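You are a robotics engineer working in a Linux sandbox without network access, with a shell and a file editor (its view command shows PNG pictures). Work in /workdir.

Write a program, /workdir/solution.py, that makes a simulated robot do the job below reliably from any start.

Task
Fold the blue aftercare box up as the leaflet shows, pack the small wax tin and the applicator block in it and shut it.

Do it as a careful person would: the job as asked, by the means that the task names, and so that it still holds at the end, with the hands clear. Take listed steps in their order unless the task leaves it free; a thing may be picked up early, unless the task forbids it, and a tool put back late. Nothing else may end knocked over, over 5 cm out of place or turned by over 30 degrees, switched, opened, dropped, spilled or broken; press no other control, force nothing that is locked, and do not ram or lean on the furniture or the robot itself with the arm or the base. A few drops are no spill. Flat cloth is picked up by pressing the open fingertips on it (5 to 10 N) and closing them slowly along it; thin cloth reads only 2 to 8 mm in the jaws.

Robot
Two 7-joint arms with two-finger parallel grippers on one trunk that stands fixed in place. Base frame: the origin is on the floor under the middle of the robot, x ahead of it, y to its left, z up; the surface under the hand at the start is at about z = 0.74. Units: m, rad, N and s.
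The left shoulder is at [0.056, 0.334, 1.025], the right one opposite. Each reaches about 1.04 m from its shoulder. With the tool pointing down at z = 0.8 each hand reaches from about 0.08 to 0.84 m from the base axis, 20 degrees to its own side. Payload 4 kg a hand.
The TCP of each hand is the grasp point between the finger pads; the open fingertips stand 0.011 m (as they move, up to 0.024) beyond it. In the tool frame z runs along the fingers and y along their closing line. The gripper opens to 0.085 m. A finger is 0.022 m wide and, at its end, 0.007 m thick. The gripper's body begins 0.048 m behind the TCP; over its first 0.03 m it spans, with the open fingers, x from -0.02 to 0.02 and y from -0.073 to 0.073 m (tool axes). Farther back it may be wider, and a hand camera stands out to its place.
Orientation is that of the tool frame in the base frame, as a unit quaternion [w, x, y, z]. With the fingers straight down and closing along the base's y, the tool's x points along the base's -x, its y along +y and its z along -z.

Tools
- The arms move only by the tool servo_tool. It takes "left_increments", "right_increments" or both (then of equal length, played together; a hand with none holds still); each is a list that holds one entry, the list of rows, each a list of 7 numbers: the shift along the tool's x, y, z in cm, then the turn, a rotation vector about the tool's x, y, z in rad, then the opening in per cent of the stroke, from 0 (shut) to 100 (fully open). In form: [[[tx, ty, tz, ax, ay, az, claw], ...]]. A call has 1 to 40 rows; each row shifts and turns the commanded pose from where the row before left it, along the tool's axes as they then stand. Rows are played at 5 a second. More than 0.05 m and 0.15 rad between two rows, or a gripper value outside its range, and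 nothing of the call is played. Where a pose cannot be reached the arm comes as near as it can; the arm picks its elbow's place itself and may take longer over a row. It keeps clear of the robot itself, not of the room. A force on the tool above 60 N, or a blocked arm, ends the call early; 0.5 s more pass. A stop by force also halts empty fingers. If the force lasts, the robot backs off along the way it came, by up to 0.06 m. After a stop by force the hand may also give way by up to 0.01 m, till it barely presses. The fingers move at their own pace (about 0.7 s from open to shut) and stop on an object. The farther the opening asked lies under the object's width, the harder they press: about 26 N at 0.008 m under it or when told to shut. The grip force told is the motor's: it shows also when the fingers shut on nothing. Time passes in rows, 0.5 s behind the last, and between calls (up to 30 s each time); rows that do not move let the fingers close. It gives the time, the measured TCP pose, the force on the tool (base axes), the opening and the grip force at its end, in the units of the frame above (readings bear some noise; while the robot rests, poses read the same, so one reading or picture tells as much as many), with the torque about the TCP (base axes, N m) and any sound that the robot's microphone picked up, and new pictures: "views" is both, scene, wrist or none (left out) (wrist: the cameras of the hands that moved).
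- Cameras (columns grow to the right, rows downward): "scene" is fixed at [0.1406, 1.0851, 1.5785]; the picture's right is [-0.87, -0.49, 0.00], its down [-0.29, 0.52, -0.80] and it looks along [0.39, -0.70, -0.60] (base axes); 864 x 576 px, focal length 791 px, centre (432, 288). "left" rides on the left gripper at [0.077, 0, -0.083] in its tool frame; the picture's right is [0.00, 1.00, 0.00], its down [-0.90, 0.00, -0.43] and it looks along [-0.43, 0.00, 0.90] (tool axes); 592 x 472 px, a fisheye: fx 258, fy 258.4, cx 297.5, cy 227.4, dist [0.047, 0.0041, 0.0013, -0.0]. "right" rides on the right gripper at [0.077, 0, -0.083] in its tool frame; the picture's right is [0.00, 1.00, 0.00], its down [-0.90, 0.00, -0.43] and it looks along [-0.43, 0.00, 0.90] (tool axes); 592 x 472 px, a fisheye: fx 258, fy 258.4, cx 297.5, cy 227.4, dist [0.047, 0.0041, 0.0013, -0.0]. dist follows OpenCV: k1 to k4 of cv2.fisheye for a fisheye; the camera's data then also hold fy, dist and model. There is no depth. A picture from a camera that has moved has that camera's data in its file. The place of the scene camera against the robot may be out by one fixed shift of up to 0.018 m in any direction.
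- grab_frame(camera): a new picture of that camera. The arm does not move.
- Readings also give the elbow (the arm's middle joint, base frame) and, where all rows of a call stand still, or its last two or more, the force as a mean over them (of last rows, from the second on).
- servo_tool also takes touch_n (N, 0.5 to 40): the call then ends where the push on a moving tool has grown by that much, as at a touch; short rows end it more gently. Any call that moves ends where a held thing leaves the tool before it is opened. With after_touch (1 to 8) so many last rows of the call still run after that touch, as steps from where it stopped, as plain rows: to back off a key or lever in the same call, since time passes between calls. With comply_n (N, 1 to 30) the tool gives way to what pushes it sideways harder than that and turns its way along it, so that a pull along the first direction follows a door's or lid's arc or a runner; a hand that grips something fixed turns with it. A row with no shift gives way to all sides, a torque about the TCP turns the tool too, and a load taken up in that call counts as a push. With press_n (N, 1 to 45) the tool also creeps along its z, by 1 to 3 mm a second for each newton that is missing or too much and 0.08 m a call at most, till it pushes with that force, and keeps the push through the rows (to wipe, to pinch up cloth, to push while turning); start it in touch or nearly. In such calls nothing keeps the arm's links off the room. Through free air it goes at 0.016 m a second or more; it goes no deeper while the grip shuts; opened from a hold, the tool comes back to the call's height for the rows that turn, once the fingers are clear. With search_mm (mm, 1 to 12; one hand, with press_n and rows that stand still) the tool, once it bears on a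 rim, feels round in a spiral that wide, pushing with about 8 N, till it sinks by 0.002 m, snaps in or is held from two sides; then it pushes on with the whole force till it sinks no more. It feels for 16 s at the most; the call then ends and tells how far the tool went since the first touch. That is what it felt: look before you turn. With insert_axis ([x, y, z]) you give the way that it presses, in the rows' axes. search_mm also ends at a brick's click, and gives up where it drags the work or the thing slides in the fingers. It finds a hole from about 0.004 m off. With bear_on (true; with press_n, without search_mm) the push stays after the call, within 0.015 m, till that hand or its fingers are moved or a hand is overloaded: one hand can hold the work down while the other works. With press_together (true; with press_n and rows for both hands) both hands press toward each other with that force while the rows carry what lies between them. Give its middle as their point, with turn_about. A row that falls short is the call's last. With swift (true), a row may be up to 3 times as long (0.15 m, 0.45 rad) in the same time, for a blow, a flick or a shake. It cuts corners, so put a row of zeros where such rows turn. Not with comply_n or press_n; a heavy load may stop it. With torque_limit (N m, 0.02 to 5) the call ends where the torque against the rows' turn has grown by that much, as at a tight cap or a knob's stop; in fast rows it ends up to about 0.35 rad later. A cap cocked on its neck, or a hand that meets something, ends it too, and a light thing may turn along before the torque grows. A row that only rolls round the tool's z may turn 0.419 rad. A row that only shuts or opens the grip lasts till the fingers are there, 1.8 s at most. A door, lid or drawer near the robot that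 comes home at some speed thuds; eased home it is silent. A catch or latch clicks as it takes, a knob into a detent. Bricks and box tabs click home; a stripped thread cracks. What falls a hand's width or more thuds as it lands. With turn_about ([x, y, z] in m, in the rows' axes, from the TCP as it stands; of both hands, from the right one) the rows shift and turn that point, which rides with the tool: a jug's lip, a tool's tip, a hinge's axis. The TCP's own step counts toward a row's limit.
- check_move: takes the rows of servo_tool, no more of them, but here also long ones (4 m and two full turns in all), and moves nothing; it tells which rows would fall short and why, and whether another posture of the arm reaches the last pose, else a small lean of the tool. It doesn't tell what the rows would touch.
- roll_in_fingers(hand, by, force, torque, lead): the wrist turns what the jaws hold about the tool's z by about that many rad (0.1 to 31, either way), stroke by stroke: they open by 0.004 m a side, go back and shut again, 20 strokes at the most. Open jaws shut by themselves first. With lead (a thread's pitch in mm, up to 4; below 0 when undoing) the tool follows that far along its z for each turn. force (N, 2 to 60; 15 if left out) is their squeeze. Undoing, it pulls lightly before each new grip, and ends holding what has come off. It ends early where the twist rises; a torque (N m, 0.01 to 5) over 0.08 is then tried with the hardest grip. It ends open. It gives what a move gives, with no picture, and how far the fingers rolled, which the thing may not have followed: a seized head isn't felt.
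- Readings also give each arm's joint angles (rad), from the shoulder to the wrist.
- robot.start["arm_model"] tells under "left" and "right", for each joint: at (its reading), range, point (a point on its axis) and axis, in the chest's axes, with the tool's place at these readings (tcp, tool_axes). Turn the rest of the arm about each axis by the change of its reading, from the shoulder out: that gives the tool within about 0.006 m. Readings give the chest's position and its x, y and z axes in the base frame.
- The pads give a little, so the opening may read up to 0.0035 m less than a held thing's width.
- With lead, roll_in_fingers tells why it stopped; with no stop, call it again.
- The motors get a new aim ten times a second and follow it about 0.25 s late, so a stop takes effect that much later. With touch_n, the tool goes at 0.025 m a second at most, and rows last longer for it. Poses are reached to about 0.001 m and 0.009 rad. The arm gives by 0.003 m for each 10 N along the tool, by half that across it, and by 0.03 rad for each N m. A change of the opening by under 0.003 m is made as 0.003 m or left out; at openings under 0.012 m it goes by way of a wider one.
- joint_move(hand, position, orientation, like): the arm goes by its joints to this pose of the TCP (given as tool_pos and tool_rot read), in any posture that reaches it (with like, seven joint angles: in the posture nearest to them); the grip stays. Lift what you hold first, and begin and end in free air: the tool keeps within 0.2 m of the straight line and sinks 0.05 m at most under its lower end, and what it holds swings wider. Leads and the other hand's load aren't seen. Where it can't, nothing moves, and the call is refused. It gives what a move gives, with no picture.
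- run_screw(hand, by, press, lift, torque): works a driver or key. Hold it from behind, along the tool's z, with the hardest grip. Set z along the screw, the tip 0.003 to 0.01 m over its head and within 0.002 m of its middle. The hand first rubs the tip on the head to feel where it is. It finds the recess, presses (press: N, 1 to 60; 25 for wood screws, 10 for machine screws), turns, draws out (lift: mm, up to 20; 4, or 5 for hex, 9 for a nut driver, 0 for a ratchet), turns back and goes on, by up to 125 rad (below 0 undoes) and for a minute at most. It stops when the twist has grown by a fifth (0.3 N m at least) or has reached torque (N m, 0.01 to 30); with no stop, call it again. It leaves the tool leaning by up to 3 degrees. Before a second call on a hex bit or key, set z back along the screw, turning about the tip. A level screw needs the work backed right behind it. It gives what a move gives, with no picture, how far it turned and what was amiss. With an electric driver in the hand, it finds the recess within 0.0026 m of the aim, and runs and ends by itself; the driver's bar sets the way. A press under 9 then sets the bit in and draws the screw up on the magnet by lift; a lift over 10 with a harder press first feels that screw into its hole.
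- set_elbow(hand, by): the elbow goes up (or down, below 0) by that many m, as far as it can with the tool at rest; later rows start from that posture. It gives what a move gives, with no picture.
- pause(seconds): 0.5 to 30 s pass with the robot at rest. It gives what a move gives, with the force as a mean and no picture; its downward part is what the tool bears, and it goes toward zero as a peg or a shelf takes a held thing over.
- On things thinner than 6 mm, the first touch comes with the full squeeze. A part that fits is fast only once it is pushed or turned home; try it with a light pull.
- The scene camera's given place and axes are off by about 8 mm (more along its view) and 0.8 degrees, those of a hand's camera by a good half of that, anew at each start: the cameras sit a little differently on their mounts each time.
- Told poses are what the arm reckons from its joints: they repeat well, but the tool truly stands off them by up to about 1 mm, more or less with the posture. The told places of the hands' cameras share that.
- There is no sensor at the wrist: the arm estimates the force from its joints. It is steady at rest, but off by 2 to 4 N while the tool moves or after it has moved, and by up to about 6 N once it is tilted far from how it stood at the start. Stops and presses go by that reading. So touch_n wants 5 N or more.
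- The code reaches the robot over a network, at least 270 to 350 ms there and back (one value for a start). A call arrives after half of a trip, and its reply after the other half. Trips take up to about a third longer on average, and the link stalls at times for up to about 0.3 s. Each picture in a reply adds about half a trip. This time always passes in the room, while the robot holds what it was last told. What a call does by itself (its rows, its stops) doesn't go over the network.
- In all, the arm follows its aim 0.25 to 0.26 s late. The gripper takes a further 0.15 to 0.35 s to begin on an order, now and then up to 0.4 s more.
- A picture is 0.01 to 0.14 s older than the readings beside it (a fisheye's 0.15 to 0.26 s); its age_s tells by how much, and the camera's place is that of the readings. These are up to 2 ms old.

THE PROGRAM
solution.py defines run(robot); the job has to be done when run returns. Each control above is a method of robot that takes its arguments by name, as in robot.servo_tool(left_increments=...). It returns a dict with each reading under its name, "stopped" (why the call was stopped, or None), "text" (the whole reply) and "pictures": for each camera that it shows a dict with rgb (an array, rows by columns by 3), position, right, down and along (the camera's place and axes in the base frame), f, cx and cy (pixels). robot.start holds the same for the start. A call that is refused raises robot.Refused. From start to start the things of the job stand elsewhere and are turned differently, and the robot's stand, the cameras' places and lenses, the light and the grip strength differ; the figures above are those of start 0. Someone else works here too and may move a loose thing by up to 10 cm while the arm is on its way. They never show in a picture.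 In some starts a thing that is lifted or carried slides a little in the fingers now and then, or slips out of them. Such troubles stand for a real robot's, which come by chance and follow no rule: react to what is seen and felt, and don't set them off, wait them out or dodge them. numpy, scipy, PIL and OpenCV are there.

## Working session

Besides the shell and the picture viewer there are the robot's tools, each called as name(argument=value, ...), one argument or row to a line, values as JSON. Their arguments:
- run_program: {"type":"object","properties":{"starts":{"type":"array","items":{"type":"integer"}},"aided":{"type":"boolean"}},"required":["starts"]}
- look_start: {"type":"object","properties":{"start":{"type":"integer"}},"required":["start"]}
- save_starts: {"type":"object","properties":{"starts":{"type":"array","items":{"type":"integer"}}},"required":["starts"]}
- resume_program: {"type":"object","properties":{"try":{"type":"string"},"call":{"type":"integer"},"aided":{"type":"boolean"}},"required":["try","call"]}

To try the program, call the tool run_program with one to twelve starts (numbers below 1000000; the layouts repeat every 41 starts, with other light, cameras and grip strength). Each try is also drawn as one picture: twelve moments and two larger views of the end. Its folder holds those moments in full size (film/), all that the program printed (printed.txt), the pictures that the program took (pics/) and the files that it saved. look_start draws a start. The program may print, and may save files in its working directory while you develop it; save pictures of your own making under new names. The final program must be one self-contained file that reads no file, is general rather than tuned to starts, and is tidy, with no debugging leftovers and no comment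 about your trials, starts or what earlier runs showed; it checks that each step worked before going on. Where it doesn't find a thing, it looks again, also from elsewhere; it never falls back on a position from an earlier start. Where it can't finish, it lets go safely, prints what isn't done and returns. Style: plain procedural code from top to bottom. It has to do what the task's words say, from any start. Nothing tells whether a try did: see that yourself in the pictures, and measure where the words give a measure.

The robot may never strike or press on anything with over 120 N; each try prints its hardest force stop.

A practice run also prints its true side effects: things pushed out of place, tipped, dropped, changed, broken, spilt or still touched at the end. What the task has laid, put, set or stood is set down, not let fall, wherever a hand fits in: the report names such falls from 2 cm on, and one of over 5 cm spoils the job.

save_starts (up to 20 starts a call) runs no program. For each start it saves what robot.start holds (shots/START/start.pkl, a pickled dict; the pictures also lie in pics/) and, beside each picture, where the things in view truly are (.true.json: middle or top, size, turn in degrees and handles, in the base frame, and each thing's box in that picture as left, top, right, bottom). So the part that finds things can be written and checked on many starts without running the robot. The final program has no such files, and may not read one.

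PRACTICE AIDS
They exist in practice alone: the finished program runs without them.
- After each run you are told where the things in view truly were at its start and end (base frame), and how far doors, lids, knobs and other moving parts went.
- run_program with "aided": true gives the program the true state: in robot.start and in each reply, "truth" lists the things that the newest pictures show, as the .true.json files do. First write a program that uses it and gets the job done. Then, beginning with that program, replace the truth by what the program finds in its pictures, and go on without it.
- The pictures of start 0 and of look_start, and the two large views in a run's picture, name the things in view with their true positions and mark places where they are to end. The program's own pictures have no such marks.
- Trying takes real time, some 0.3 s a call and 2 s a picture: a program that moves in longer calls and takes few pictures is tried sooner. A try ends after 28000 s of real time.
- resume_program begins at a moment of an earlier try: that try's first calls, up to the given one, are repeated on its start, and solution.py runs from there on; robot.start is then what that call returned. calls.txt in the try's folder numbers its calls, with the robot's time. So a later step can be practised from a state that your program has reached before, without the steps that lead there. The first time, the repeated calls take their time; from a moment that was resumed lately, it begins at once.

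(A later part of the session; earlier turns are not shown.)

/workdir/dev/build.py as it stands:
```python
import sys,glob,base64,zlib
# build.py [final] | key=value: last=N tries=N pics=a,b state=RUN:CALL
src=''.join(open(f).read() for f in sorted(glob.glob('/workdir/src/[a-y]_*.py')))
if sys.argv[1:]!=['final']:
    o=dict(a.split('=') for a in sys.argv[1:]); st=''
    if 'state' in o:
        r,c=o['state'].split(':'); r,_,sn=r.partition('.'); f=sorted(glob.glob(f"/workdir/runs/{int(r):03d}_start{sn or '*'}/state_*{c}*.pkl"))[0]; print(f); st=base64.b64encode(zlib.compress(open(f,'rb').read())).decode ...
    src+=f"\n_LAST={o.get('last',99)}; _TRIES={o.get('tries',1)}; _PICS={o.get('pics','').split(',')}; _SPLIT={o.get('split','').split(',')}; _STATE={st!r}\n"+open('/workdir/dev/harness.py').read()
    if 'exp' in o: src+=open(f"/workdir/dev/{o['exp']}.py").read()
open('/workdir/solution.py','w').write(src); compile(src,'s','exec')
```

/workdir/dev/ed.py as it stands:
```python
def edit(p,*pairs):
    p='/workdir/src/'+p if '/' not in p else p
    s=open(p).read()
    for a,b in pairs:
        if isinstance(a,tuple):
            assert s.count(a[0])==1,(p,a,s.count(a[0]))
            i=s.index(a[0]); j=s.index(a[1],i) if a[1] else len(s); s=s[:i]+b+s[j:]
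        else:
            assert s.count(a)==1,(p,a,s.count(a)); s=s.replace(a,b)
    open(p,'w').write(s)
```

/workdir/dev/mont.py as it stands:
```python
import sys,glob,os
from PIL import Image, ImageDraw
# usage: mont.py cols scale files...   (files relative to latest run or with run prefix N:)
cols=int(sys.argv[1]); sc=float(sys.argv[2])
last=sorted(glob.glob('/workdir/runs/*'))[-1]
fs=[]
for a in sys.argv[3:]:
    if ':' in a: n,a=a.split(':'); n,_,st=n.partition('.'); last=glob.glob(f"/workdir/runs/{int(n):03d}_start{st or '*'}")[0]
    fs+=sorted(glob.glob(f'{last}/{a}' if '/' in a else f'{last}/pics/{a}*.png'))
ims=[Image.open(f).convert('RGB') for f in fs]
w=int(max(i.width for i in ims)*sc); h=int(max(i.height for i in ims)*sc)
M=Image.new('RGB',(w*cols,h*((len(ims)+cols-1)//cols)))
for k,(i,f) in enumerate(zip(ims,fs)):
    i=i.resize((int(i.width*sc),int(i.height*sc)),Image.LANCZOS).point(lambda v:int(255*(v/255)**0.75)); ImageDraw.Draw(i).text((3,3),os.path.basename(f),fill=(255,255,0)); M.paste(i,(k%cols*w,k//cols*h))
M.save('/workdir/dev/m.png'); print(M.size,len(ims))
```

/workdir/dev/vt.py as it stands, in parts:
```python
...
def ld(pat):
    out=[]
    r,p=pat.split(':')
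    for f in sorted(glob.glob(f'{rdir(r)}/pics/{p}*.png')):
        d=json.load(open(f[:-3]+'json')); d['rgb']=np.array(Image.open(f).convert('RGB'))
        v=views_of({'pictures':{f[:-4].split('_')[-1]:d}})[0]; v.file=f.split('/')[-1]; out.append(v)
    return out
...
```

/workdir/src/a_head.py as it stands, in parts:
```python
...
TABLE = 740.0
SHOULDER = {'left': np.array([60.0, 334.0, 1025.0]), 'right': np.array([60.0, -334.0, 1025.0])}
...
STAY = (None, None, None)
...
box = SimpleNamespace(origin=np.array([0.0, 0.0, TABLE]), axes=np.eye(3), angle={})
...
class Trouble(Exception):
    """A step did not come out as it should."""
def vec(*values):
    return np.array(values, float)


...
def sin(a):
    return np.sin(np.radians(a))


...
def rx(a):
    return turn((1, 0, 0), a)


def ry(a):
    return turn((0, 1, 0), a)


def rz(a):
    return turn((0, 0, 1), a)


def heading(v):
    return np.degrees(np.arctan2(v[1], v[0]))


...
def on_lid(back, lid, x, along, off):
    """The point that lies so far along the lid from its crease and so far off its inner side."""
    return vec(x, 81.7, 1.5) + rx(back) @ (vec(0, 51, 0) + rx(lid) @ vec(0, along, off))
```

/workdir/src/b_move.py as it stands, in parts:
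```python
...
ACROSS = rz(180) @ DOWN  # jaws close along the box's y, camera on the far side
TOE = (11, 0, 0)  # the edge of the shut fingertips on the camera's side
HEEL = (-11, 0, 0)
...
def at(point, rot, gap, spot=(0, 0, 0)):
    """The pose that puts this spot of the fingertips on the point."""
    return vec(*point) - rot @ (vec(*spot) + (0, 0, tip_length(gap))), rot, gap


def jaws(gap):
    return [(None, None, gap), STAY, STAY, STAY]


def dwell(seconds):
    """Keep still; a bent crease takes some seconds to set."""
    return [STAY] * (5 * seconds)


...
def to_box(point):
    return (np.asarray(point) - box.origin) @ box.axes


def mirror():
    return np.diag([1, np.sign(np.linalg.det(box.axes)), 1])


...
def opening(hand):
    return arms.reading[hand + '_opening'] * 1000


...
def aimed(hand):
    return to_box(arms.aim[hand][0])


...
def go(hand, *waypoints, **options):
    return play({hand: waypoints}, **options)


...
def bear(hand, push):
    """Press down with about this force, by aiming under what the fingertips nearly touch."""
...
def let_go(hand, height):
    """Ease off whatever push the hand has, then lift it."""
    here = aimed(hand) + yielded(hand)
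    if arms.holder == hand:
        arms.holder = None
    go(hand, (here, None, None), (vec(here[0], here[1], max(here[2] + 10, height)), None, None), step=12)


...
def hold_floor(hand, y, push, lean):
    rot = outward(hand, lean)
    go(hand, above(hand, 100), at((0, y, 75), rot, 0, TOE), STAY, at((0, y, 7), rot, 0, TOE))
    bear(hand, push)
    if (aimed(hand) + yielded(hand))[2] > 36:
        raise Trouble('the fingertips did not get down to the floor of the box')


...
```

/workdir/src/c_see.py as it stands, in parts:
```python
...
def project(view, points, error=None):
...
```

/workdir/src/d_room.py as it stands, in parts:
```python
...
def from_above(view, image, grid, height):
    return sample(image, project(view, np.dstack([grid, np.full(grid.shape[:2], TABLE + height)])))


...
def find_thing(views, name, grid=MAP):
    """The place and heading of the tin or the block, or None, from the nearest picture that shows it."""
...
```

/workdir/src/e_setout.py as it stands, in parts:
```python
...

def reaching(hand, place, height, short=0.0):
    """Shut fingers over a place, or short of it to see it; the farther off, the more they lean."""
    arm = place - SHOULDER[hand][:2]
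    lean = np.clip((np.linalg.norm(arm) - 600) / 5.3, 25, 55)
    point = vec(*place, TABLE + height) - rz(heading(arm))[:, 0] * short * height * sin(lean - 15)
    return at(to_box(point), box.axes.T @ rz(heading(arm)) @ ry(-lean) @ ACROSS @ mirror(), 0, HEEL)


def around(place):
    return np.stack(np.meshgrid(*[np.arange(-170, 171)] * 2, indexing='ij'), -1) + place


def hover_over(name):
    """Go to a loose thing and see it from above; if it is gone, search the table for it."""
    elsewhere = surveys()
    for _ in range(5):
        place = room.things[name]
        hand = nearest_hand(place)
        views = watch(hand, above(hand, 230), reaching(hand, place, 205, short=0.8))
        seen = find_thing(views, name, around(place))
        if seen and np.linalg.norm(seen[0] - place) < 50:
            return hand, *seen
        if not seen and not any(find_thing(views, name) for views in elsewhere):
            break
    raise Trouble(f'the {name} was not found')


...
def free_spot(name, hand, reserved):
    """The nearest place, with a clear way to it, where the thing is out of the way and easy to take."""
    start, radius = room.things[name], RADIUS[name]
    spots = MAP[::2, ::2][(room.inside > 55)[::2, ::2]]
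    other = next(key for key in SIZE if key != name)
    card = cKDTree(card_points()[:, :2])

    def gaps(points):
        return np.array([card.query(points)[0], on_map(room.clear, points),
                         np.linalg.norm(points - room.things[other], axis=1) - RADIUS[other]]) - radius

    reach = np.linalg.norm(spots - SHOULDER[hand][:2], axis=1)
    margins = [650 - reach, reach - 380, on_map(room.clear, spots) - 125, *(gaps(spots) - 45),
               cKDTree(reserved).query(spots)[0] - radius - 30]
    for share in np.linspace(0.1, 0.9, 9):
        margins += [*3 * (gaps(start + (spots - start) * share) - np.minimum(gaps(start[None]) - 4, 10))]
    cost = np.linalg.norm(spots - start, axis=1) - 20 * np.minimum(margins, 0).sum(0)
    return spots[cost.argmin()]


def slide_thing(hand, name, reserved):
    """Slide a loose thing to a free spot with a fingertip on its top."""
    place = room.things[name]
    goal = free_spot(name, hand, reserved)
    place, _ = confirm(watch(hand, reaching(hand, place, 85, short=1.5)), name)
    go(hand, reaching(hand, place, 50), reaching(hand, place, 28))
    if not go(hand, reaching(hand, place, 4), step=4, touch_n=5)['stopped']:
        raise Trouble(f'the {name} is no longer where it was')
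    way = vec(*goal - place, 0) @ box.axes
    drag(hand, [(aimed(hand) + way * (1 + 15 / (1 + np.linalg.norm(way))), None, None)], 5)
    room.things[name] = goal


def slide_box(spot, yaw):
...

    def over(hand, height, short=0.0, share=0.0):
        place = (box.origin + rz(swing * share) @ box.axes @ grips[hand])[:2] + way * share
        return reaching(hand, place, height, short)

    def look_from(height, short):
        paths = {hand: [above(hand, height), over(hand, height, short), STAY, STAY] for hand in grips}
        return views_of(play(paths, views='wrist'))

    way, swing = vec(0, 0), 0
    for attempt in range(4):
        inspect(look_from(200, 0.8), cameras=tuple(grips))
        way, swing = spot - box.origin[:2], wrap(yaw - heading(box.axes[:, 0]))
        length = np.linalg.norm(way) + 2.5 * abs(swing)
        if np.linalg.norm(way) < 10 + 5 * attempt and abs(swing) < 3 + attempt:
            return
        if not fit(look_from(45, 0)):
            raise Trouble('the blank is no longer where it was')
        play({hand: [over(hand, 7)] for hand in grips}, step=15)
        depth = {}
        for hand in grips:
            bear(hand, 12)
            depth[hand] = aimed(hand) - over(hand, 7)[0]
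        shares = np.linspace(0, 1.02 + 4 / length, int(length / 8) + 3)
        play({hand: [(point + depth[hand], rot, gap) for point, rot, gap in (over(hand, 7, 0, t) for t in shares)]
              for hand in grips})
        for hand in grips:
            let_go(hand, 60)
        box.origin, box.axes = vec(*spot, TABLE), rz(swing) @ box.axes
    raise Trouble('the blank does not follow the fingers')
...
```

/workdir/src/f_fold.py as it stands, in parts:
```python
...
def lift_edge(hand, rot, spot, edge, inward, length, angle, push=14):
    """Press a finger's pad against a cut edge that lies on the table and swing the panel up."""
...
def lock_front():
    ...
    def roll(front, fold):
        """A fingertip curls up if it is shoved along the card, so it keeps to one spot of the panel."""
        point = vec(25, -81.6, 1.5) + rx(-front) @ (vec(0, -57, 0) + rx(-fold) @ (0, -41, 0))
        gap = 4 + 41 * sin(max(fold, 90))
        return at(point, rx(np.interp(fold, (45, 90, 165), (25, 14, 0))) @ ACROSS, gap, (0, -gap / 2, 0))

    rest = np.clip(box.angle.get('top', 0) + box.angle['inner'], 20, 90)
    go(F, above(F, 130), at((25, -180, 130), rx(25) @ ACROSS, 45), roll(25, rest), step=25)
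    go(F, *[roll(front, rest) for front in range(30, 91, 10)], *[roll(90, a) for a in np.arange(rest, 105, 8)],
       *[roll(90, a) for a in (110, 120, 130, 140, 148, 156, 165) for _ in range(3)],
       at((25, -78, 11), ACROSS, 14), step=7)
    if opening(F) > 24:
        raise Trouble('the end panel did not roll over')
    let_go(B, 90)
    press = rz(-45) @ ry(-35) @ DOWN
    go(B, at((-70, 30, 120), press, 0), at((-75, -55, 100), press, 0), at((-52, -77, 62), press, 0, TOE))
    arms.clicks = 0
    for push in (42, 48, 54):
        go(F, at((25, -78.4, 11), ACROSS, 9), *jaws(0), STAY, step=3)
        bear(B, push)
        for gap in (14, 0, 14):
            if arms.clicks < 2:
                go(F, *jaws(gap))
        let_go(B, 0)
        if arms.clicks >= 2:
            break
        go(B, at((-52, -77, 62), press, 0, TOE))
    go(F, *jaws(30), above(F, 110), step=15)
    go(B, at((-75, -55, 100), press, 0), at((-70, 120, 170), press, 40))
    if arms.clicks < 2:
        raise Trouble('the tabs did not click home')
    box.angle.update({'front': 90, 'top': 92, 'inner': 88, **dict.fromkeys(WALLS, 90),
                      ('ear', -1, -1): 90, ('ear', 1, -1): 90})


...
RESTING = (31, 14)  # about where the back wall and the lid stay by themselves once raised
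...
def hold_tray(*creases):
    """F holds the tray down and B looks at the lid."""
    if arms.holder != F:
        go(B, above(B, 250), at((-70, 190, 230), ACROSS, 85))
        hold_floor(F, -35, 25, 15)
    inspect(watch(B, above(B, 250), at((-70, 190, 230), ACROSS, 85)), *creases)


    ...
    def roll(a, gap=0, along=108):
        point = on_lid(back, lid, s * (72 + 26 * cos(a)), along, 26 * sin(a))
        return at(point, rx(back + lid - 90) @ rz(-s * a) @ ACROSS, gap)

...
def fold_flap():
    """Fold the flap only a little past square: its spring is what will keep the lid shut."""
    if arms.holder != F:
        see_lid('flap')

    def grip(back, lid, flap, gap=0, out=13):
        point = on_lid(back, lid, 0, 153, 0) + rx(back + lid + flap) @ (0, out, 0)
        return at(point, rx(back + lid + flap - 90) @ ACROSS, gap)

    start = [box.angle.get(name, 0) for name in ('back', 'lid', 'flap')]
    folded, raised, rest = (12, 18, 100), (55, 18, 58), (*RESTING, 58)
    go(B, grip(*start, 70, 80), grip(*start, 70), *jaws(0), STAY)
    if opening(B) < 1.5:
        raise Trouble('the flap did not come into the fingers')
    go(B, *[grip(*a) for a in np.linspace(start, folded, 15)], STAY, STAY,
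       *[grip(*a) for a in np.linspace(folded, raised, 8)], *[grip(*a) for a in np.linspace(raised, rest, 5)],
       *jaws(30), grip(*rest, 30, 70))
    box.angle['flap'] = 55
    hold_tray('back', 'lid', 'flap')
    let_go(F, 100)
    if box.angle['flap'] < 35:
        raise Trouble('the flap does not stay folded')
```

```bash
cd /workdir && dev/l 77.27 '== pack_block' 30 150 | grep -v clear_hands; dev/l 77.13 '== pack_block' 30 150 | grep -v clear_hands;  dev/l 77.13 '== raise_back' 36 150 | grep -v clear_hands
```

```text
/workdir/runs/077_start27
== pack_block at call 150 [552.4 138.4] 0.7
151 603s stand_aside<nearest_hand B[-218.2 315.5 276.4] e[0.2 0.2 -0.7] f[-1 2 1] o60.1/0 
152 608s hover_over<pack F[192.2 -336.3 230.2] e[0.6 -0.2 -1.2] f[-1 1 -1] o0.0/32 
 T box[-0.4 -0.4 1.] 0.3d t0
 SEE block None None
153 612s surveys<<genexpr> F[-55 -247.5 291.5] e[0.5 0.2 0.5] f[1 -1 -1] o85.0/0 B[-79.8 192.7 289.5] e[0.2 0.1 -1.5] f[1 4 1] o84.6/0 
 T box[-0.4 -0.4 1.] 0.3d t0
 SEE block [770.2 -182.8] (array([1.2, 2.2]), -1, 0.749, 0)
154 614s stand_aside<nearest_hand B[-218.8 315.5 276.5] e[-0.4 0.2 -0.6] f[1 1 0] o60.1/0 
155 619s hover_over<pack F[186.8 -329.7 230.5] e[1.2 -0.2 -0.9] f[0 1 -1] o0.0/32 
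 T box[-0.4 -0.4 1.] 0.3d t0
 SEE block None None
156 623s surveys<<genexpr> F[-91.9 12.4 291.6] e[0.3 -0.3 0.6] f[-2 -1 -1] o85.0/0 B[-116.2 463.1 290.3] e[0.4 0 -0.7] f[-1 3 1] o84.6/0 
 T box[-0.4 -0.4 1.] 0.3d t0
 SEE block [746.6 -195.1] (array([-22.4, -10.1]), -1, 0.749, 0)
157 625s stand_aside<nearest_hand B[-218.5 315.5 275.9] e[-0.1 0.2 -1.2] f[0 3 0] o60.1/0 
158 629s hover_over<pack F[161.8 -341.5 230.6] e[0 -0.2 -0.8] f[-1 1 0] o0.0/29 
 T box[-0.4 -0.4 1.] 0.3d t0
 SEE block [771.1 -183.7] (array([2.1, 1.3]), 0, 0.749, 0)
159 632s slide_thing<pack F[192.6 -328.8 111.4] e[-0.2 0.4 0] f[0 1 -2] o0.0/28 
 T box[-0.4 -0.4 1.] 0.3d t0
 SEE block None None
== TROUBLE the block is no longer where it was
/workdir/runs/077_start13
== pack_block at call 164 [475.2 82.4] -1.6
165 641s stand_aside<nearest_hand B[-155.5 364.9 277.3] e[0.2 0.7 0.2] f[0 0 -1] o60.5/0 
166 646s hover_over<pack F[286.6 -167.1 231.9] e[-0.5 -0.7 1.6] f[1 3 0] o0.0/20 
 T box[-0.2 0.6 1.] -0.4d t0
 SEE block [835.6 -67.2] (array([2.6, -0.2]), 0, 0.749, 0)
167 648s slide_thing<pack F[304.1 -161.6 110.7] e[0.2 0.4 0.5] f[1 4 1] o0.0/20 
 T box[-0.2 0.6 1.] -0.4d t0
 SEE block None None
== TROUBLE the block is no longer where it was
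== pack_block at call 174 [475.2 82.4] -1.6
175 660s stand_aside<nearest_hand B[-155.9 364.6 277.5] e[-0.2 0.4 0.4] f[0 -1 1] o60.5/0 
176 662s hover_over<pack F[288.8 -167.5 229.8] e[0.1 0.2 -0.4] f[2 2 2] o0.0/20 
 T box[-0.2 0.6 1.] -0.4d t0
 SEE block [835.3 -67.4] (array([2.3, -0.4]), 0, 0.749, 0)
177 664s slide_thing<pack F[304 -162.1 110] e[0.1 0.1 -0.3] f[1 3 0] o0.0/20 
 T box[-0.2 0.6 1.] -0.4d t0
 SEE block None None
== TROUBLE the block is no longer where it was
/workdir/runs/077_start13
== raise_back at call 98 [475.9 64.5] -1.7
99 374s hold_tray<raise_back B[-71 189.1 240.6] e[-1 -0.9 -0.4] f[-1 -1 0] o85.1/0 
100 378s hold_floor<hold_tray F[0.9 -29.8 33.9] e[0.9 0.8 0.9] f[0 1 0] o0.0/21 
101 381s bear<hold_floor F[0.7 -30.1 28.6] e[3.8 3.4 12.6] f[0 2 20] o0.0/18 
102 382s bear<hold_floor F[0.6 -30.1 28.5] e[4.3 3.7 15.9] f[0 2 25] o0.0/18 
103 384s hold_tray<raise_back B[-71.8 188.9 241.4] e[-1.8 -1.1 0.4] f[-1 -2 1] o85.1/0 hold[0.6 -30.1][0 2 25] 
 T front=89.4 top=89.2 inner=90.0 s-=89.3 e--=89.6 s+=89.3 e+-=89.6 box[-1.9 2.4 1.] -0.3d t0
 SEE box[-0.1 0.5 1.] -0.1d t0 back 3/0 lid -4/-0
104 390s lift_edge<raise_back B[0.1 321.6 24.7] e[0.1 1.7 4.4] f[-3 2 12] o41.6/2 hold[2.7 -32.1][0 2 24] 
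105 393s lift_edge<raise_back B[0.8 309.2 25.9] e[0.8 7.2 0.7] f[-2 10 2] o42.8/6 hold[2.7 -32][-1 -2 27] 
106 398s lift_edge<raise_back B[0 244.4 159.4] e[0 -1.1 -0.1] f[0 0 2] o40.3/0 hold[2.7 -32.2][0 1 24] 
107 400s raise_back B[-0.2 310 127.8] e[-0.2 -0.4 -0.3] f[1 -1 1] o40.3/0 hold[2.7 -32.2][0 1 24] 
108 407s raise_back B[0.1 246.6 116] e[0.1 -0.6 0] f[0 -2 3] o0.0/22 hold[2.8 -32.2][0 1 24] 
== TROUBLE the lid did not come into the fingers
== raise_back at call 114 [474. 66.5] -1.9
115 420s hold_tray<raise_back B[-69.5 190.2 240.8] e[0.5 0.2 -0.2] f[0 0 1] o85.1/0 
116 422s hold_floor<hold_tray F[0.5 -29.4 33] e[0.5 1.1 0] f[0 1 -1] o0.0/21 
117 424s bear<hold_floor F[0.8 -29.9 28.7] e[3.9 3.6 12.7] f[0 0 17] o0.0/18 
118 426s bear<hold_floor F[0.7 -30 28.6] e[4.8 5.1 17.2] f[-1 1 25] o0.0/19 
119 428s hold_tray<raise_back B[-69.6 189.6 240.8] e[0.4 -0.4 -0.2] f[0 0 0] o85.1/0 hold[0.7 -30][-1 1 25] 
 T box[-0.1 0.5 1.] -0.1d t0
 SEE box[-0. 0.7 1.] -0.0d t0 back -2/0 lid 4/-0
120 434s lift_edge<raise_back B[0.4 322.7 24.5] e[0.4 2.8 4.2] f[-3 3 14] o41.2/2 hold[0.7 -29.8][-1 1 25] 
121 437s lift_edge<raise_back B[1.1 308.7 26] e[1.1 6.7 1] f[-2 9 4] o41.6/6 hold[0.7 -29.7][0 0 25] 
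122 442s lift_edge<raise_back B[0.3 245.5 159.6] e[0.3 0.2 0] f[-1 2 1] o40.0/0 hold[0.7 -29.8][-1 1 25] 
123 444s raise_back B[0.7 310.4 127.7] e[0.7 0 -0.4] f[0 -1 2] o39.6/0 hold[0.8 -29.9][-1 1 26] 
124 451s raise_back B[0 243.9 115.7] e[0 -3.4 -0.3] f[0 -4 3] o3.6/24 hold[0.8 -29.8][-1 1 25] 
125 458s raise_back B[1.5 235 141.9] e[1.5 -4.9 -0.4] f[0 -11 -6] o3.2/23 hold[1.5 -27.9][0 3 26] 
126 462s raise_back B[0.7 299.1 202.3] e[0.7 -1 -0.2] f[0 -2 2] o60.5/0 hold[1.4 -27.6][0 3 25] 
== fold_wings at call 126 [474. 66.3] -2.0
```

```bash
cd /workdir && for s in 5 27 13 38; do echo "#$s"; dev/l 77.$s . 400 175 | sed '/== fold_sides/q' | grep -B1 -E "SEE box|==" | grep -E "^ T|=="; done; ls runs/077_start5/pics | head -30 | tr '\n' ' '
```

```text
#5
== set_out at call 0 [0. 0.] 0.0
 T box[1.6 0.2 1.] 0.8d t0
 T box[27. 1. 2.] 9.0d t0
 T box[22. 2. 2.] 7.9d t0
 T box[15. 2. 2.] 6.0d t0
== TROUBLE the blank does not follow the fingers
== set_out at call 49 [532. 128.] -0.0
 T box[-2.4 -1.1 2.] 0.3d t0
 T box[13. 2. 2.] 5.0d t0
 T box[10. 2. 2.] 4.0d t0
 T box[-2.4 2. 2.] -0.7d t0
== fold_sides at call 76 [542. 130.3] 4.4 [-0.5 -1.3 -2.6 0.4 0.4 0.2] [-4.2 2.4 2.7 -0.3 -0.3 -0.]
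#27
== set_out at call 0 [0. 0.] 0.0
 T box[0.9 -2.5 1.] -0.5d t0
 T box[18. 10. 2.] 2.9d t0
 T box[1. 3. 2.] 1.0d t0
 T box[-2.3 2.7 2.] 0.2d t0
== fold_sides at call 27 [548.4 123.4] 0.5 [1. -3.2 7.2 -0.1 -0.4 -0.1] [-8.9 0.8 5.8 0.5 -0. 0.1]
#13
== set_out at call 0 [0. 0.] 0.0
 T box[1.4 1.3 1.] -0.0d t0
 T box[6. 11. 2.] -5.1d t0
 T box[-1. 3. 2.] -1.0d t0
 T box[-0.4 1.5 2.] 0.4d t0
== fold_sides at call 27 [475.2 66.1] -1.3 [-1.6 -1.9 -5.3 0.4 -0.2 -0.6] [-1.8 -1.4 -5.3 -0.4 0.4 0.3]
#38
== set_out at call 0 [0. 0.] 0.0
 T box[-1.3 -3.1 1.] -0.2d t0
 T box[1. -11. 2.] -3.1d t0
 T box[-6.3 -3.1 2.] 0.0d t0
== fold_sides at call 17 [460.5 122.1] -2.9 [-2.3 5.9 -3.6 -0.4 -0.3 -0.2] [-4.3 1.5 0.9 0.1 -0.2 -0.1]
000_left.json 000_left.png 000_right.json 000_right.png 000_scene.json 000_scene.png 004_left.json 004_left.png 004_right.json 004_right.png 004_scene.json 004_scene.png 005_left.json 005_left.png 005_right.json 005_right.png 007_left.json 007_left.png 007_right.json 007_right.png 019_left.json 019_left.png 019_right.json 019_right.png 021_left.json 021_left.png 021_right.json 021_right.png 033_left.json 033_left.png 
```

```bash
cd /workdir && python3 dev/mont.py 3 0.8 77.5:004_scene 77.5:019_right 77.5:019_left; dev/l 77.5 . 400 175 | sed '/== fold_sides/q' | grep -B1 -E "slide_box<set_out.*hold" | grep -v '^--'; for s in 27 13; do dev/l 77.$s . 400 175 | sed '/== fold_sides/q' | grep -B1 -E "slide_box<set_out.*hold"| grep -v '^--'; done
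```

```text
(2073, 460) 3
10 30s bear<slide_box B[-0.8 175.3 28.4] e[2.1 -1.1 6.4] f[-1 1 13] o0.0/16 hold[-2.9 -102.7][1 0 11] 
11 36s slide_box<set_out F[-148 -54.2 28.7] e[5.2 -0.3 11.1] f[6 -3 13] o0.0/14 hold[-30.6 200.8][1 -1 10] 
20 53s bear<slide_box B[-0.8 175.3 28.5] e[1.9 -0.1 6.4] f[-1 1 12] o0.0/15 hold[-3.3 -104.3][0 -1 14] 
21 55s slide_box<set_out F[-48.8 -97.5 29.2] e[3.7 1 9.9] f[7 1 11] o0.0/15 hold[-1.3 176.5][-2 -1 12] 
30 72s bear<slide_box B[-1.6 175.9 28.6] e[1.5 -0.4 6.2] f[0 0 11] o0.0/15 hold[-3.6 -104.2][0 0 12] 
31 75s slide_box<set_out F[-42.7 -100.7 29] e[3.5 1.3 9.2] f[6 -1 12] o0.0/15 hold[-2 176.7][-1 -1 12] 
40 92s bear<slide_box B[-1.1 175.7 28.5] e[2.2 0 6.3] f[-1 -2 12] o0.0/15 hold[-3.9 -103.8][2 0 12] 
41 94s slide_box<set_out F[-33.3 -102.5 28.6] e[3.2 1.2 9] f[7 1 10] o0.0/15 hold[-1.1 175.9][-2 -2 13] 
59 138s bear<slide_box B[-0.9 176.5 28.7] e[2 1.2 7.3] f[-1 2 13] o0.0/15 hold[-0.7 -105.5][0 -1 13] 
60 140s slide_box<set_out F[-28.1 -103.3 28.9] e[5.1 0.8 8.8] f[6 -2 12] o0.0/15 hold[-0.8 176.5][-2 1 14] 
69 157s bear<slide_box B[-1.5 176.6 28.7] e[1.5 0.2 6.8] f[0 1 11] o0.0/15 hold[-1 -105.4][1 0 13] 
70 159s slide_box<set_out F[-27.7 -105.2 29] e[5.5 0.7 9.8] f[6 1 11] o0.0/15 hold[-1.4 176.6][-3 1 13] 
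10 40s bear<slide_box B[-1.7 174.4 28.9] e[1.2 -1.3 8.9] f[-1 3 14] o0.0/28 hold[-7.3 -107][0 2 12] 
11 48s slide_box<set_out F[-209.7 -175.7 28.8] e[7.2 1.9 12.1] f[6 1 13] o0.0/29 hold[-110.6 87.2][6 9 15] 
20 64s bear<slide_box B[-1.3 173.3 28.9] e[2.1 -1.9 7.2] f[1 3 12] o0.0/29 hold[-1 -105.5][-1 0 12] 
21 67s slide_box<set_out F[-28.5 -112 29.1] e[4.2 1.2 8] f[4 0 9] o0.0/28 hold[-11.5 168][4 4 11] 
10 30s bear<slide_box B[-0.3 173.9 29.2] e[1.8 -0.4 7.6] f[-1 0 12] o0.0/18 hold[1.3 -103.4][2 3 11] 
11 36s slide_box<set_out F[0.4 -188.4 29] e[2.1 8.1 9.6] f[0 7 12] o0.0/18 hold[-101.1 68.5][3 4 13] 
20 53s bear<slide_box B[-1.5 174.8 29.1] e[1.3 -1.4 6.5] f[-1 -1 13] o0.0/18 hold[1.3 -104.4][2 2 11] 
21 55s slide_box<set_out F[2.4 -113.1 28.9] e[1.6 6 7.6] f[-1 5 10] o0.0/18 hold[-21.4 164][5 2 10] 
```

View /workdir/dev/m.png

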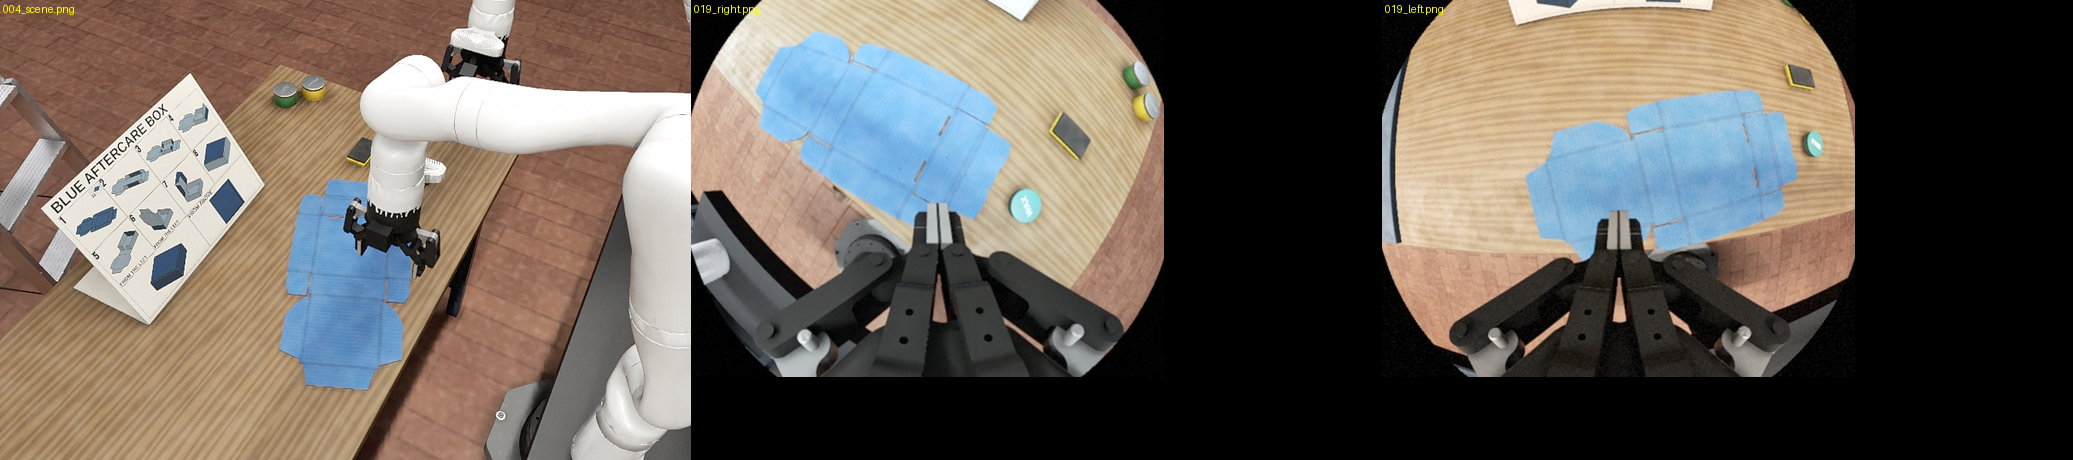

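```bash
cd /workdir && cat dev/vt.py | head -30; for r in 13 27; do ls runs/077_start$r/pics | grep png | tail -14 | tr '\n' ' '; echo; done; dev/l 77.38 '== fold_flap' 26 170 | grep -v "clear_hands"
```

```text
import sys,glob,json,time,pickle
import numpy as np,cv2
from PIL import Image
np.set_printoptions(precision=1,suppress=True,linewidth=200)
exec(''.join(open(f).read() for f in sorted(glob.glob('/workdir/src/[a-y]_*.py'))))
def ld(pat):
    out=[]
    r,p=pat.split(':')
    for f in sorted(glob.glob(f'{rdir(r)}/pics/{p}*.png')):
        d=json.load(open(f[:-3]+'json')); d['rgb']=np.array(Image.open(f).convert('RGB'))
        v=views_of({'pictures':{f[:-4].split('_')[-1]:d}})[0]; v.file=f.split('/')[-1]; out.append(v)
    return out
def draw(views,cols=3,width=3,sc=1.0):
    ims=[]
    for v in views:
        im=np.ascontiguousarray((255*(v.data['rgb']/255)**0.8).astype(np.uint8)); im=cv2.resize(im,None,fx=sc,fy=sc)
        pl=panel_places(box.origin,box.axes,box.angle); m=match_edges(v,pl,width)
        P=np.einsum('nij,nj->ni',pl[0][EDGE_PANEL],m.flat)+pl[1][EDGE_PANEL]; px=project(v,P)
        for p,f,b in zip(px,m.found,m.missing): cv2.circle(im,tuple(int(round((a+.5)*sc-.5)) for a in p),1 if f or b else 0,(0,255,0) if f else (255,0,0) if b else (255,255,255),-1)
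        cv2.putText(im,getattr(v,'file',''),(3,14),0,0.45,(255,255,0),1)
        ims.append(cv2.resize(im,(int(592*sc),int(472*sc))))
    while len(ims)%cols: ims.append(ims[0]*0)
    cv2.imwrite('/workdir/dev/m.png',np.vstack([np.hstack(ims[i:i+cols]) for i in range(0,len(ims),cols)])[...,::-1])
def rdir(run):
    r,_,s=str(run).partition('.'); return glob.glob(f"/workdir/runs/{int(r):03d}_start{s or '*'}")[0]
def insp(run,call=None,true=False):
    call=int(call or sorted(glob.glob(rdir(run)+'/insp_*'))[-1][-7:-4])
    d=pickle.load(open(f'{rdir(run)}/insp_{call:03d}.pkl','rb'))
    vars(box).update(vars(pickle.loads(d['box']))); mount.update(d['mount'])
    vs=[views_of({'pictures':{n:p}})[0] for n,p in d['views']]
173_left.png 173_right.png 193_left.png 193_right.png 196_left.png 196_right.png 200_right.png 201_right.png 202_right.png 208_right.png 211_right.png 212_right.png 221_right.png 222_right.png 
197_right.png 197_scene.png 199_right.png 200_right.png 209_right.png 210_left.png 210_right.png 210_scene.png 212_right.png 213_left.png 213_right.png 213_scene.png 215_right.png 216_right.png 
/workdir/runs/077_start38
== fold_flap at call 142 [463.2 108.2] -3.2
143 561s fold_flap B[-0.6 268 140.3] e[-0.6 1 -0.5] f[1 0 -1] o3.2/19 hold[-0.7 -40.3][1 0 24] 
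144 566s fold_flap B[0.2 158.4 203.8] e[0.2 -54.5 -21.5] f[3 -1 -2] o2.9/19 hold[-0.4 -38.6][0 3 22] right hand out of reach, approached as far as the arm can: row 24 (ro
== TROUBLE right hand out of reach, approached as far as the arm can: row 24 (row 24: the arm would meet the other arm; short by 0.008 m and 0.0 rad)
== fold_flap at call 150 [463.2 108.2] -3.2
151 584s hold_tray<see_lid B[-70.7 189.6 240.1] e[-0.7 -0.4 -0.9] f[2 0 0] o84.7/0 
152 586s hold_floor<hold_tray F[-0.5 -30 33.1] e[-0.5 0.6 0.1] f[0 -1 0] o0.0/18 
153 588s bear<hold_floor F[-0.4 -30.2 28.2] e[2.7 1.7 9.4] f[0 -1 17] o0.0/13 
154 590s bear<hold_floor F[-0.5 -30.2 28.1] e[3.8 2.3 13.4] f[0 -2 26] o0.0/14 
155 591s hold_tray<see_lid B[-70.4 189.9 240.5] e[-0.4 -0.1 -0.5] f[0 -1 -1] o84.7/0 hold[-0.5 -30.2][0 -2 26] 
 T back=27.5 flap=49.3 box[-1.3 -0.7 1.] 0.2d t0
 SEE box[0.2 -0.4 1.] -0.1d t0 back 30/28 lid 4/-99 flap 52/49
156 599s fold_flap B[-0.4 254.6 140.6] e[-0.4 -0.1 0] f[3 -1 0] o2.9/19 hold[1.1 -29.9][0 -1 26] 
157 607s fold_flap B[0 213.1 225] e[0 0.1 -0.3] f[2 -1 -2] o30.0/0 hold[1.1 -29.1][1 0 26] 
158 609s hold_tray<fold_flap B[-70.8 190.1 240.8] e[-0.8 0.1 -0.2] f[2 0 -1] o85.1/0 hold[1.1 -29.1][1 0 26] 
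 T back=29.2 flap=51.2 box[0.3 0.6 1.] -0.1d t0
 SEE box[0.8 -0.1 1.] -0.2d t0 back 32/29 lid 4/-99 flap 54/51
159 615s let_go<fold_flap F[1.7 -29.5 100] e[0 0.3 0] f[-1 2 -3] o0.0/18 
== pack_tin at call 159 [461.2 107.9] -2.8
160 619s stand_aside<nearest_hand F[-146.8 -335.6 276.6] e[0.8 0.7 -0.5] f[1 0 -4] o60.0/0 
```

```bash
cd /workdir && cat > dev/t9.py <<'E'
# t9.py name RUN.START:pic:x:y ...  top-down crop and mask
exec(open('dev/vt.py').read())
import inspect as I
name=sys.argv[1]; ims=[]
_m=cv2.findContours
def fc(mask,*a):
    global M; M=mask; return _m(mask,*a)
cv2.findContours=fc
for a in sys.argv[2:]:
    r,p,x,y=a.split(':'); v=ld(f'{r}:{p}')[0]; g=around(vec(float(x),float(y)))
    res=find_thing([v],name,g); top=from_above(v,v.rgb,g,17)
    print(a,res,'centre rgb',top[160:180,160:180].mean((0,1)),'light',np.percentile(v.rgb[::4,::4].max(2),85),'row',project(v,vec(float(x),float(y),757))[1].round())
    ims.append(np.vstack([cv2.resize(v.data['rgb'],(341,272)),top.astype(np.uint8),np.dstack([M*255]*3)]))
cv2.imwrite('dev/m.png',np.hstack(ims)[...,::-1])
E
ls runs/077_start27/pics | grep png | tail -22 | head -9 | tr '\n' ' '; python3 dev/t9.py block 77.13:211_r:833:-67 77.13:212_r:833:-67 77.27:209_r:769:-185 77.27:215_r:769:-185 77.27:216_r:769:-185
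```

```text
184_right.png 191_right.png 193_right.png 194_left.png 194_right.png 194_scene.png 196_right.png 197_left.png 197_right.png 77.13:211_r:833:-67 (array([836.4, -66.4]), 33.6900634765625) centre rgb [62.6 69.2 73.8] light 222.25354 row 239.0
77.13:212_r:833:-67 None centre rgb [61.  67.5 71.4] light 203.03107 row 228.0
77.27:209_r:769:-185 None centre rgb [55.2 57.8 63.2] light 198.38339 row 232.0
77.27:215_r:769:-185 (array([ 773.1, -192.6]), 56.3099365234375) centre rgb [56.1 58.6 64.2] light 196.97122 row 211.0
77.27:216_r:769:-185 None centre rgb [45.9 48.2 53. ] light 193.55814 row 247.0
```

View /workdir/dev/m.png

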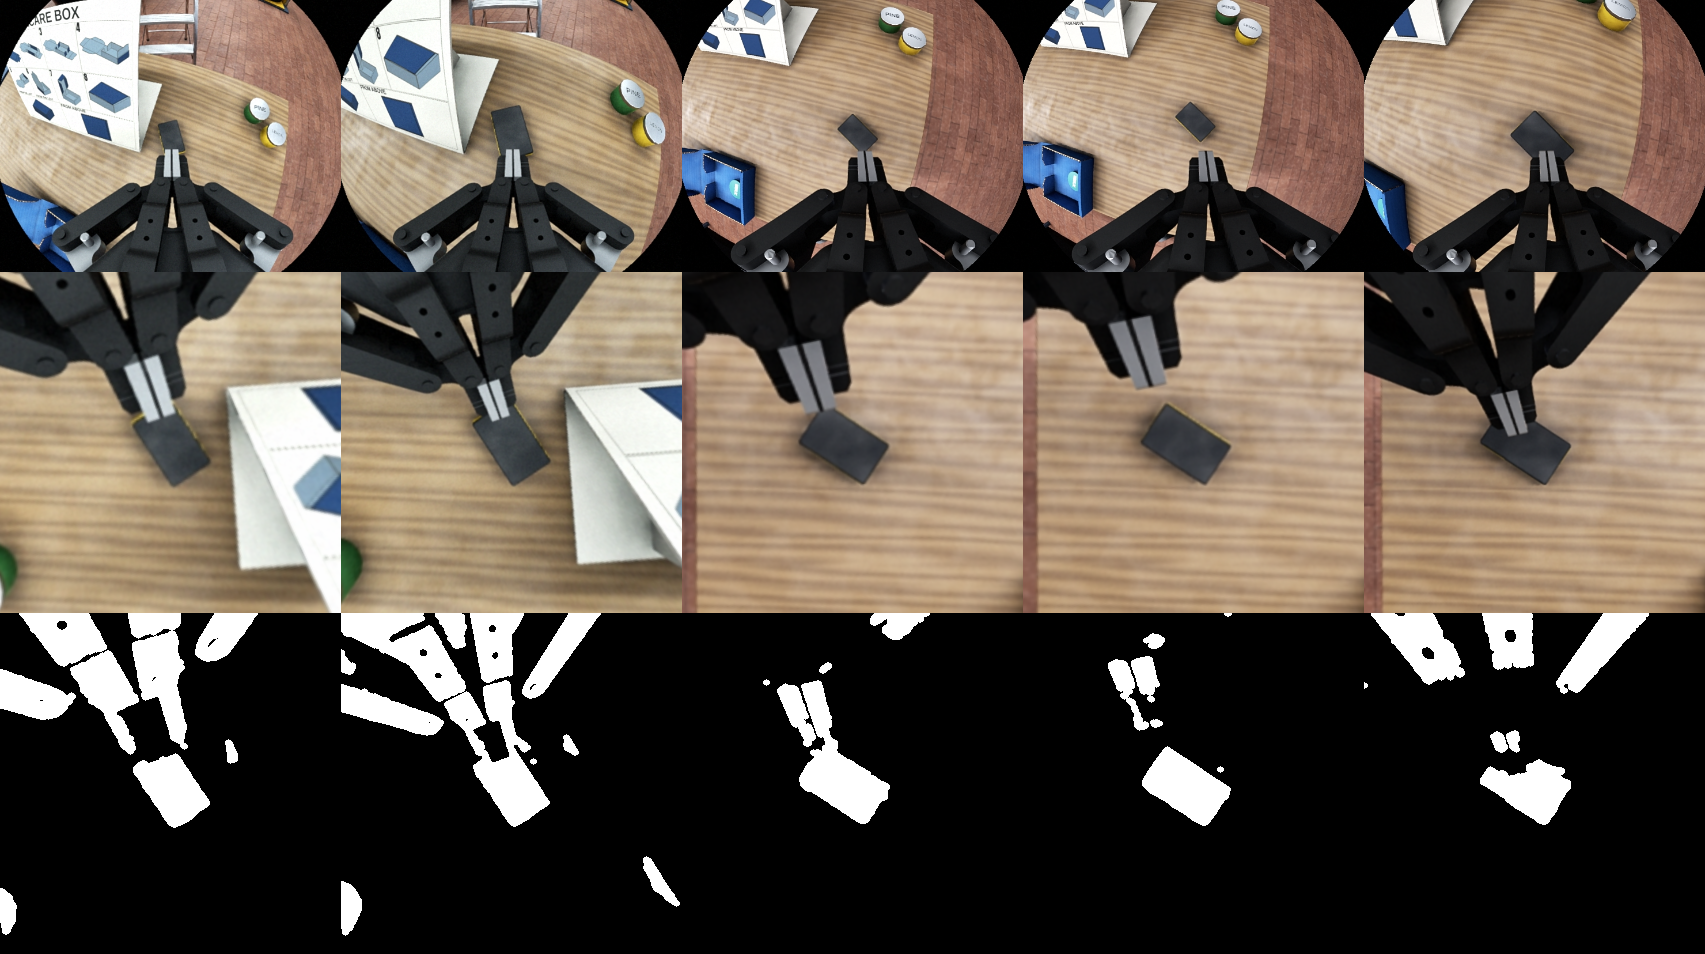

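```bash
cd /workdir && cat > /tmp/e.py <<'E'
exec(open('dev/ed.py').read())
edit('e_setout.py',(("def reaching(","def around"),'''def reaching(hand, place, height, short=False):
    """Shut fingers over a place, or so far short that they do not hide it; the farther, the more they lean."""
    arm = place - SHOULDER[hand][:2]
    lean = np.interp(np.linalg.norm(arm), (400, 560, 730, 890), (8, 25, 25, 55))
    point = vec(*place, TABLE + height) - rz(heading(arm))[:, 0] * short * (95 + height * sin(lean - 30))
    return at(to_box(point), box.axes.T @ rz(heading(arm)) @ ry(-lean) @ ACROSS @ mirror(), 0, HEEL)


'''),("205, short=0.8","205, short=True"),("85, short=1.5","85, short=True"),
("def over(hand, height, short=0.0, share=0.0):","def over(hand, height, short=False, share=0.0):"),
("def look_from(height, short):","def look_from(height):"),("over(hand, height, short), STAY","over(hand, height), STAY"),
("def over(hand, height, short=False, share=0.0):","def over(hand, height, share=0.0):"),
("return reaching(hand, place, height, short)","return reaching(hand, place, height)"),
("look_from(200, 0.8)","look_from(190)"),("look_from(45, 0)","look_from(45)"),
(("        depth = {}\n","        for hand in grips:\n            let_go"),'''        shares = np.linspace(0, 1.03 + 6 / length, int(length / 8) + 3)
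        paths = {hand: [over(hand, 7, share) for share in shares] for hand in grips}
        travel = {hand: np.linalg.norm(path[-1][0] - path[0][0]) for hand, path in paths.items()}
        for hand, path in paths.items():
            bear(hand, 7 + 13 * (travel[hand] / max(travel.values())) ** 2)  # the blank pivots under the lighter hand
            paths[hand] = [(point + aimed(hand) - path[0][0], rot, gap) for point, rot, gap in path]
        play(paths)
'''),("reach - 380","reach - 420"))
edit('f_fold.py',(("       *[roll(90, a) for a in (110,","    let_go(B, 90)\n    press"),'''       *[roll(90, a) for a in (110, 120, 128, 135) for _ in range(3)], at((25, -69, 12), ACROSS, 33), STAY, step=7)
    for _ in range(4):
        go(F, at((25, -73, 11), ACROSS, 24), at((25, -78.4, 11), ACROSS, 9), *jaws(0), STAY, step=3)
        if opening(F) < 13:
            break
        go(F, at((25, opening(F) / 2 - 84, 11), ACROSS, opening(F) + 6), *dwell(1), step=3)
    if not 7 < opening(F) < 13:
        raise Trouble('the end panel did not roll over')
'''),
("""        go(F, at((25, -78.4, 11), ACROSS, 9), *jaws(0), STAY, step=3)
        bear(B, push)""","        bear(B, push)"),
("""        go(B, at((-52, -77, 62), press, 0, TOE))
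""","""        play({B: [at((-52, -77, 62), press, 0, TOE)], F: jaws(0)})
"""),
("hold_floor(F, -35, 25, 15)","hold_floor(F, -32, 25, 22)"),("(55, 18, 58)","(52, 14, 55)"),("(*RESTING, 58)","(*RESTING, 55)"))
E
python3 /tmp/e.py; cat > dev/x41.py <<'E'
def experiment():
    hold_tray('back','lid')
    global play
    _play=play
    def play(paths,*a,**k):
        if len(paths.get(B,()))==20:
            for i,j in ((0,4),(4,7),(7,11),(11,15),(15,19)):
                r=_play({B:paths[B][i:j]},*a,views='wrist',**k)
            return r
        return _play(paths,*a,**k)
    rot, spot = rx(-9) @ ACROSS, (0, -20, 0)
    lift_edge(B, rot, spot, vec(0, 327.5), vec(0, -1), 195, 45, push=9)
    go(B, *[at(on_lid(0, a, 0, along, 0), rot, 40, spot) for a, along in ((35, 194), (28, 220))], step=12,views='wrist')
E
python3 dev/build.py state=77.13:098_raise_back exp=x41; dev/l 77.38 '== raise_back' 36 150 | grep -E "lift_edge|^ T|s raise_back"
```

```text
/workdir/runs/077_start13/state_098_raise_back.pkl
 T front=89.5 top=81.6 inner=97.5 s+=88.9 e+-=89.6 s-=88.9 e--=89.6 box[0.5 1.9 1.] 0.2d t0
96 364s lift_edge<raise_back B[0.4 321.9 24.6] e[0.4 2 4.3] f[-2 4 12] o42.0/3 hold[0.3 -32.6][1 0 26] 
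97 367s lift_edge<raise_back B[0.8 309.2 25.6] e[0.8 7.2 0.4] f[0 13 3] o42.8/6 hold[0.3 -32.5][0 -2 26] 
98 372s lift_edge<raise_back B[-0.6 245.8 160] e[-0.6 0.3 0.5] f[1 1 -3] o40.5/0 hold[0.3 -32.8][0 0 26] 
99 374s raise_back B[-0.1 309.8 128.2] e[-0.1 -0.6 0.1] f[1 0 -1] o40.5/0 hold[0.3 -32.8][0 0 26] 
100 381s raise_back B[-0.4 247.2 116.3] e[-0.4 0 0.3] f[1 0 0] o0.0/19 hold[0.6 -34.1][-1 -1 25] 
 T box[0.4 -1.6 1.] 0.2d t0
112 406s lift_edge<raise_back B[0.1 321.3 24.8] e[0.1 1.3 4.5] f[-2 3 10] o41.6/3 hold[0.4 -29.1][-1 1 25] 
113 409s lift_edge<raise_back B[0.3 307.7 25.7] e[0.3 5.7 0.3] f[1 11 2] o42.4/6 hold[0.5 -29][-1 -1 25] 
114 414s lift_edge<raise_back B[0.3 245.1 161] e[0.3 0.2 0.4] f[1 2 0] o40.5/1 hold[0.5 -29.1][-1 1 25] 
115 416s raise_back B[0.2 309.7 128.4] e[0.2 -0.7 0.3] f[2 -1 -2] o40.1/0 hold[0.5 -29.1][-1 1 25] 
116 423s raise_back B[0 244.1 116.2] e[0 -3.2 0.2] f[3 -5 0] o3.6/20 hold[0.5 -29.1][-1 1 25] 
117 430s raise_back B[0.1 235.8 142.5] e[0.1 -4.2 0.2] f[1 -10 -10] o3.2/19 hold[1.1 -27.3][-1 2 25] 
118 434s raise_back B[1.1 298.9 202.6] e[1.1 -1.3 0.1] f[2 -1 0] o60.0/0 hold[0.8 -27][-1 3 23] 
```

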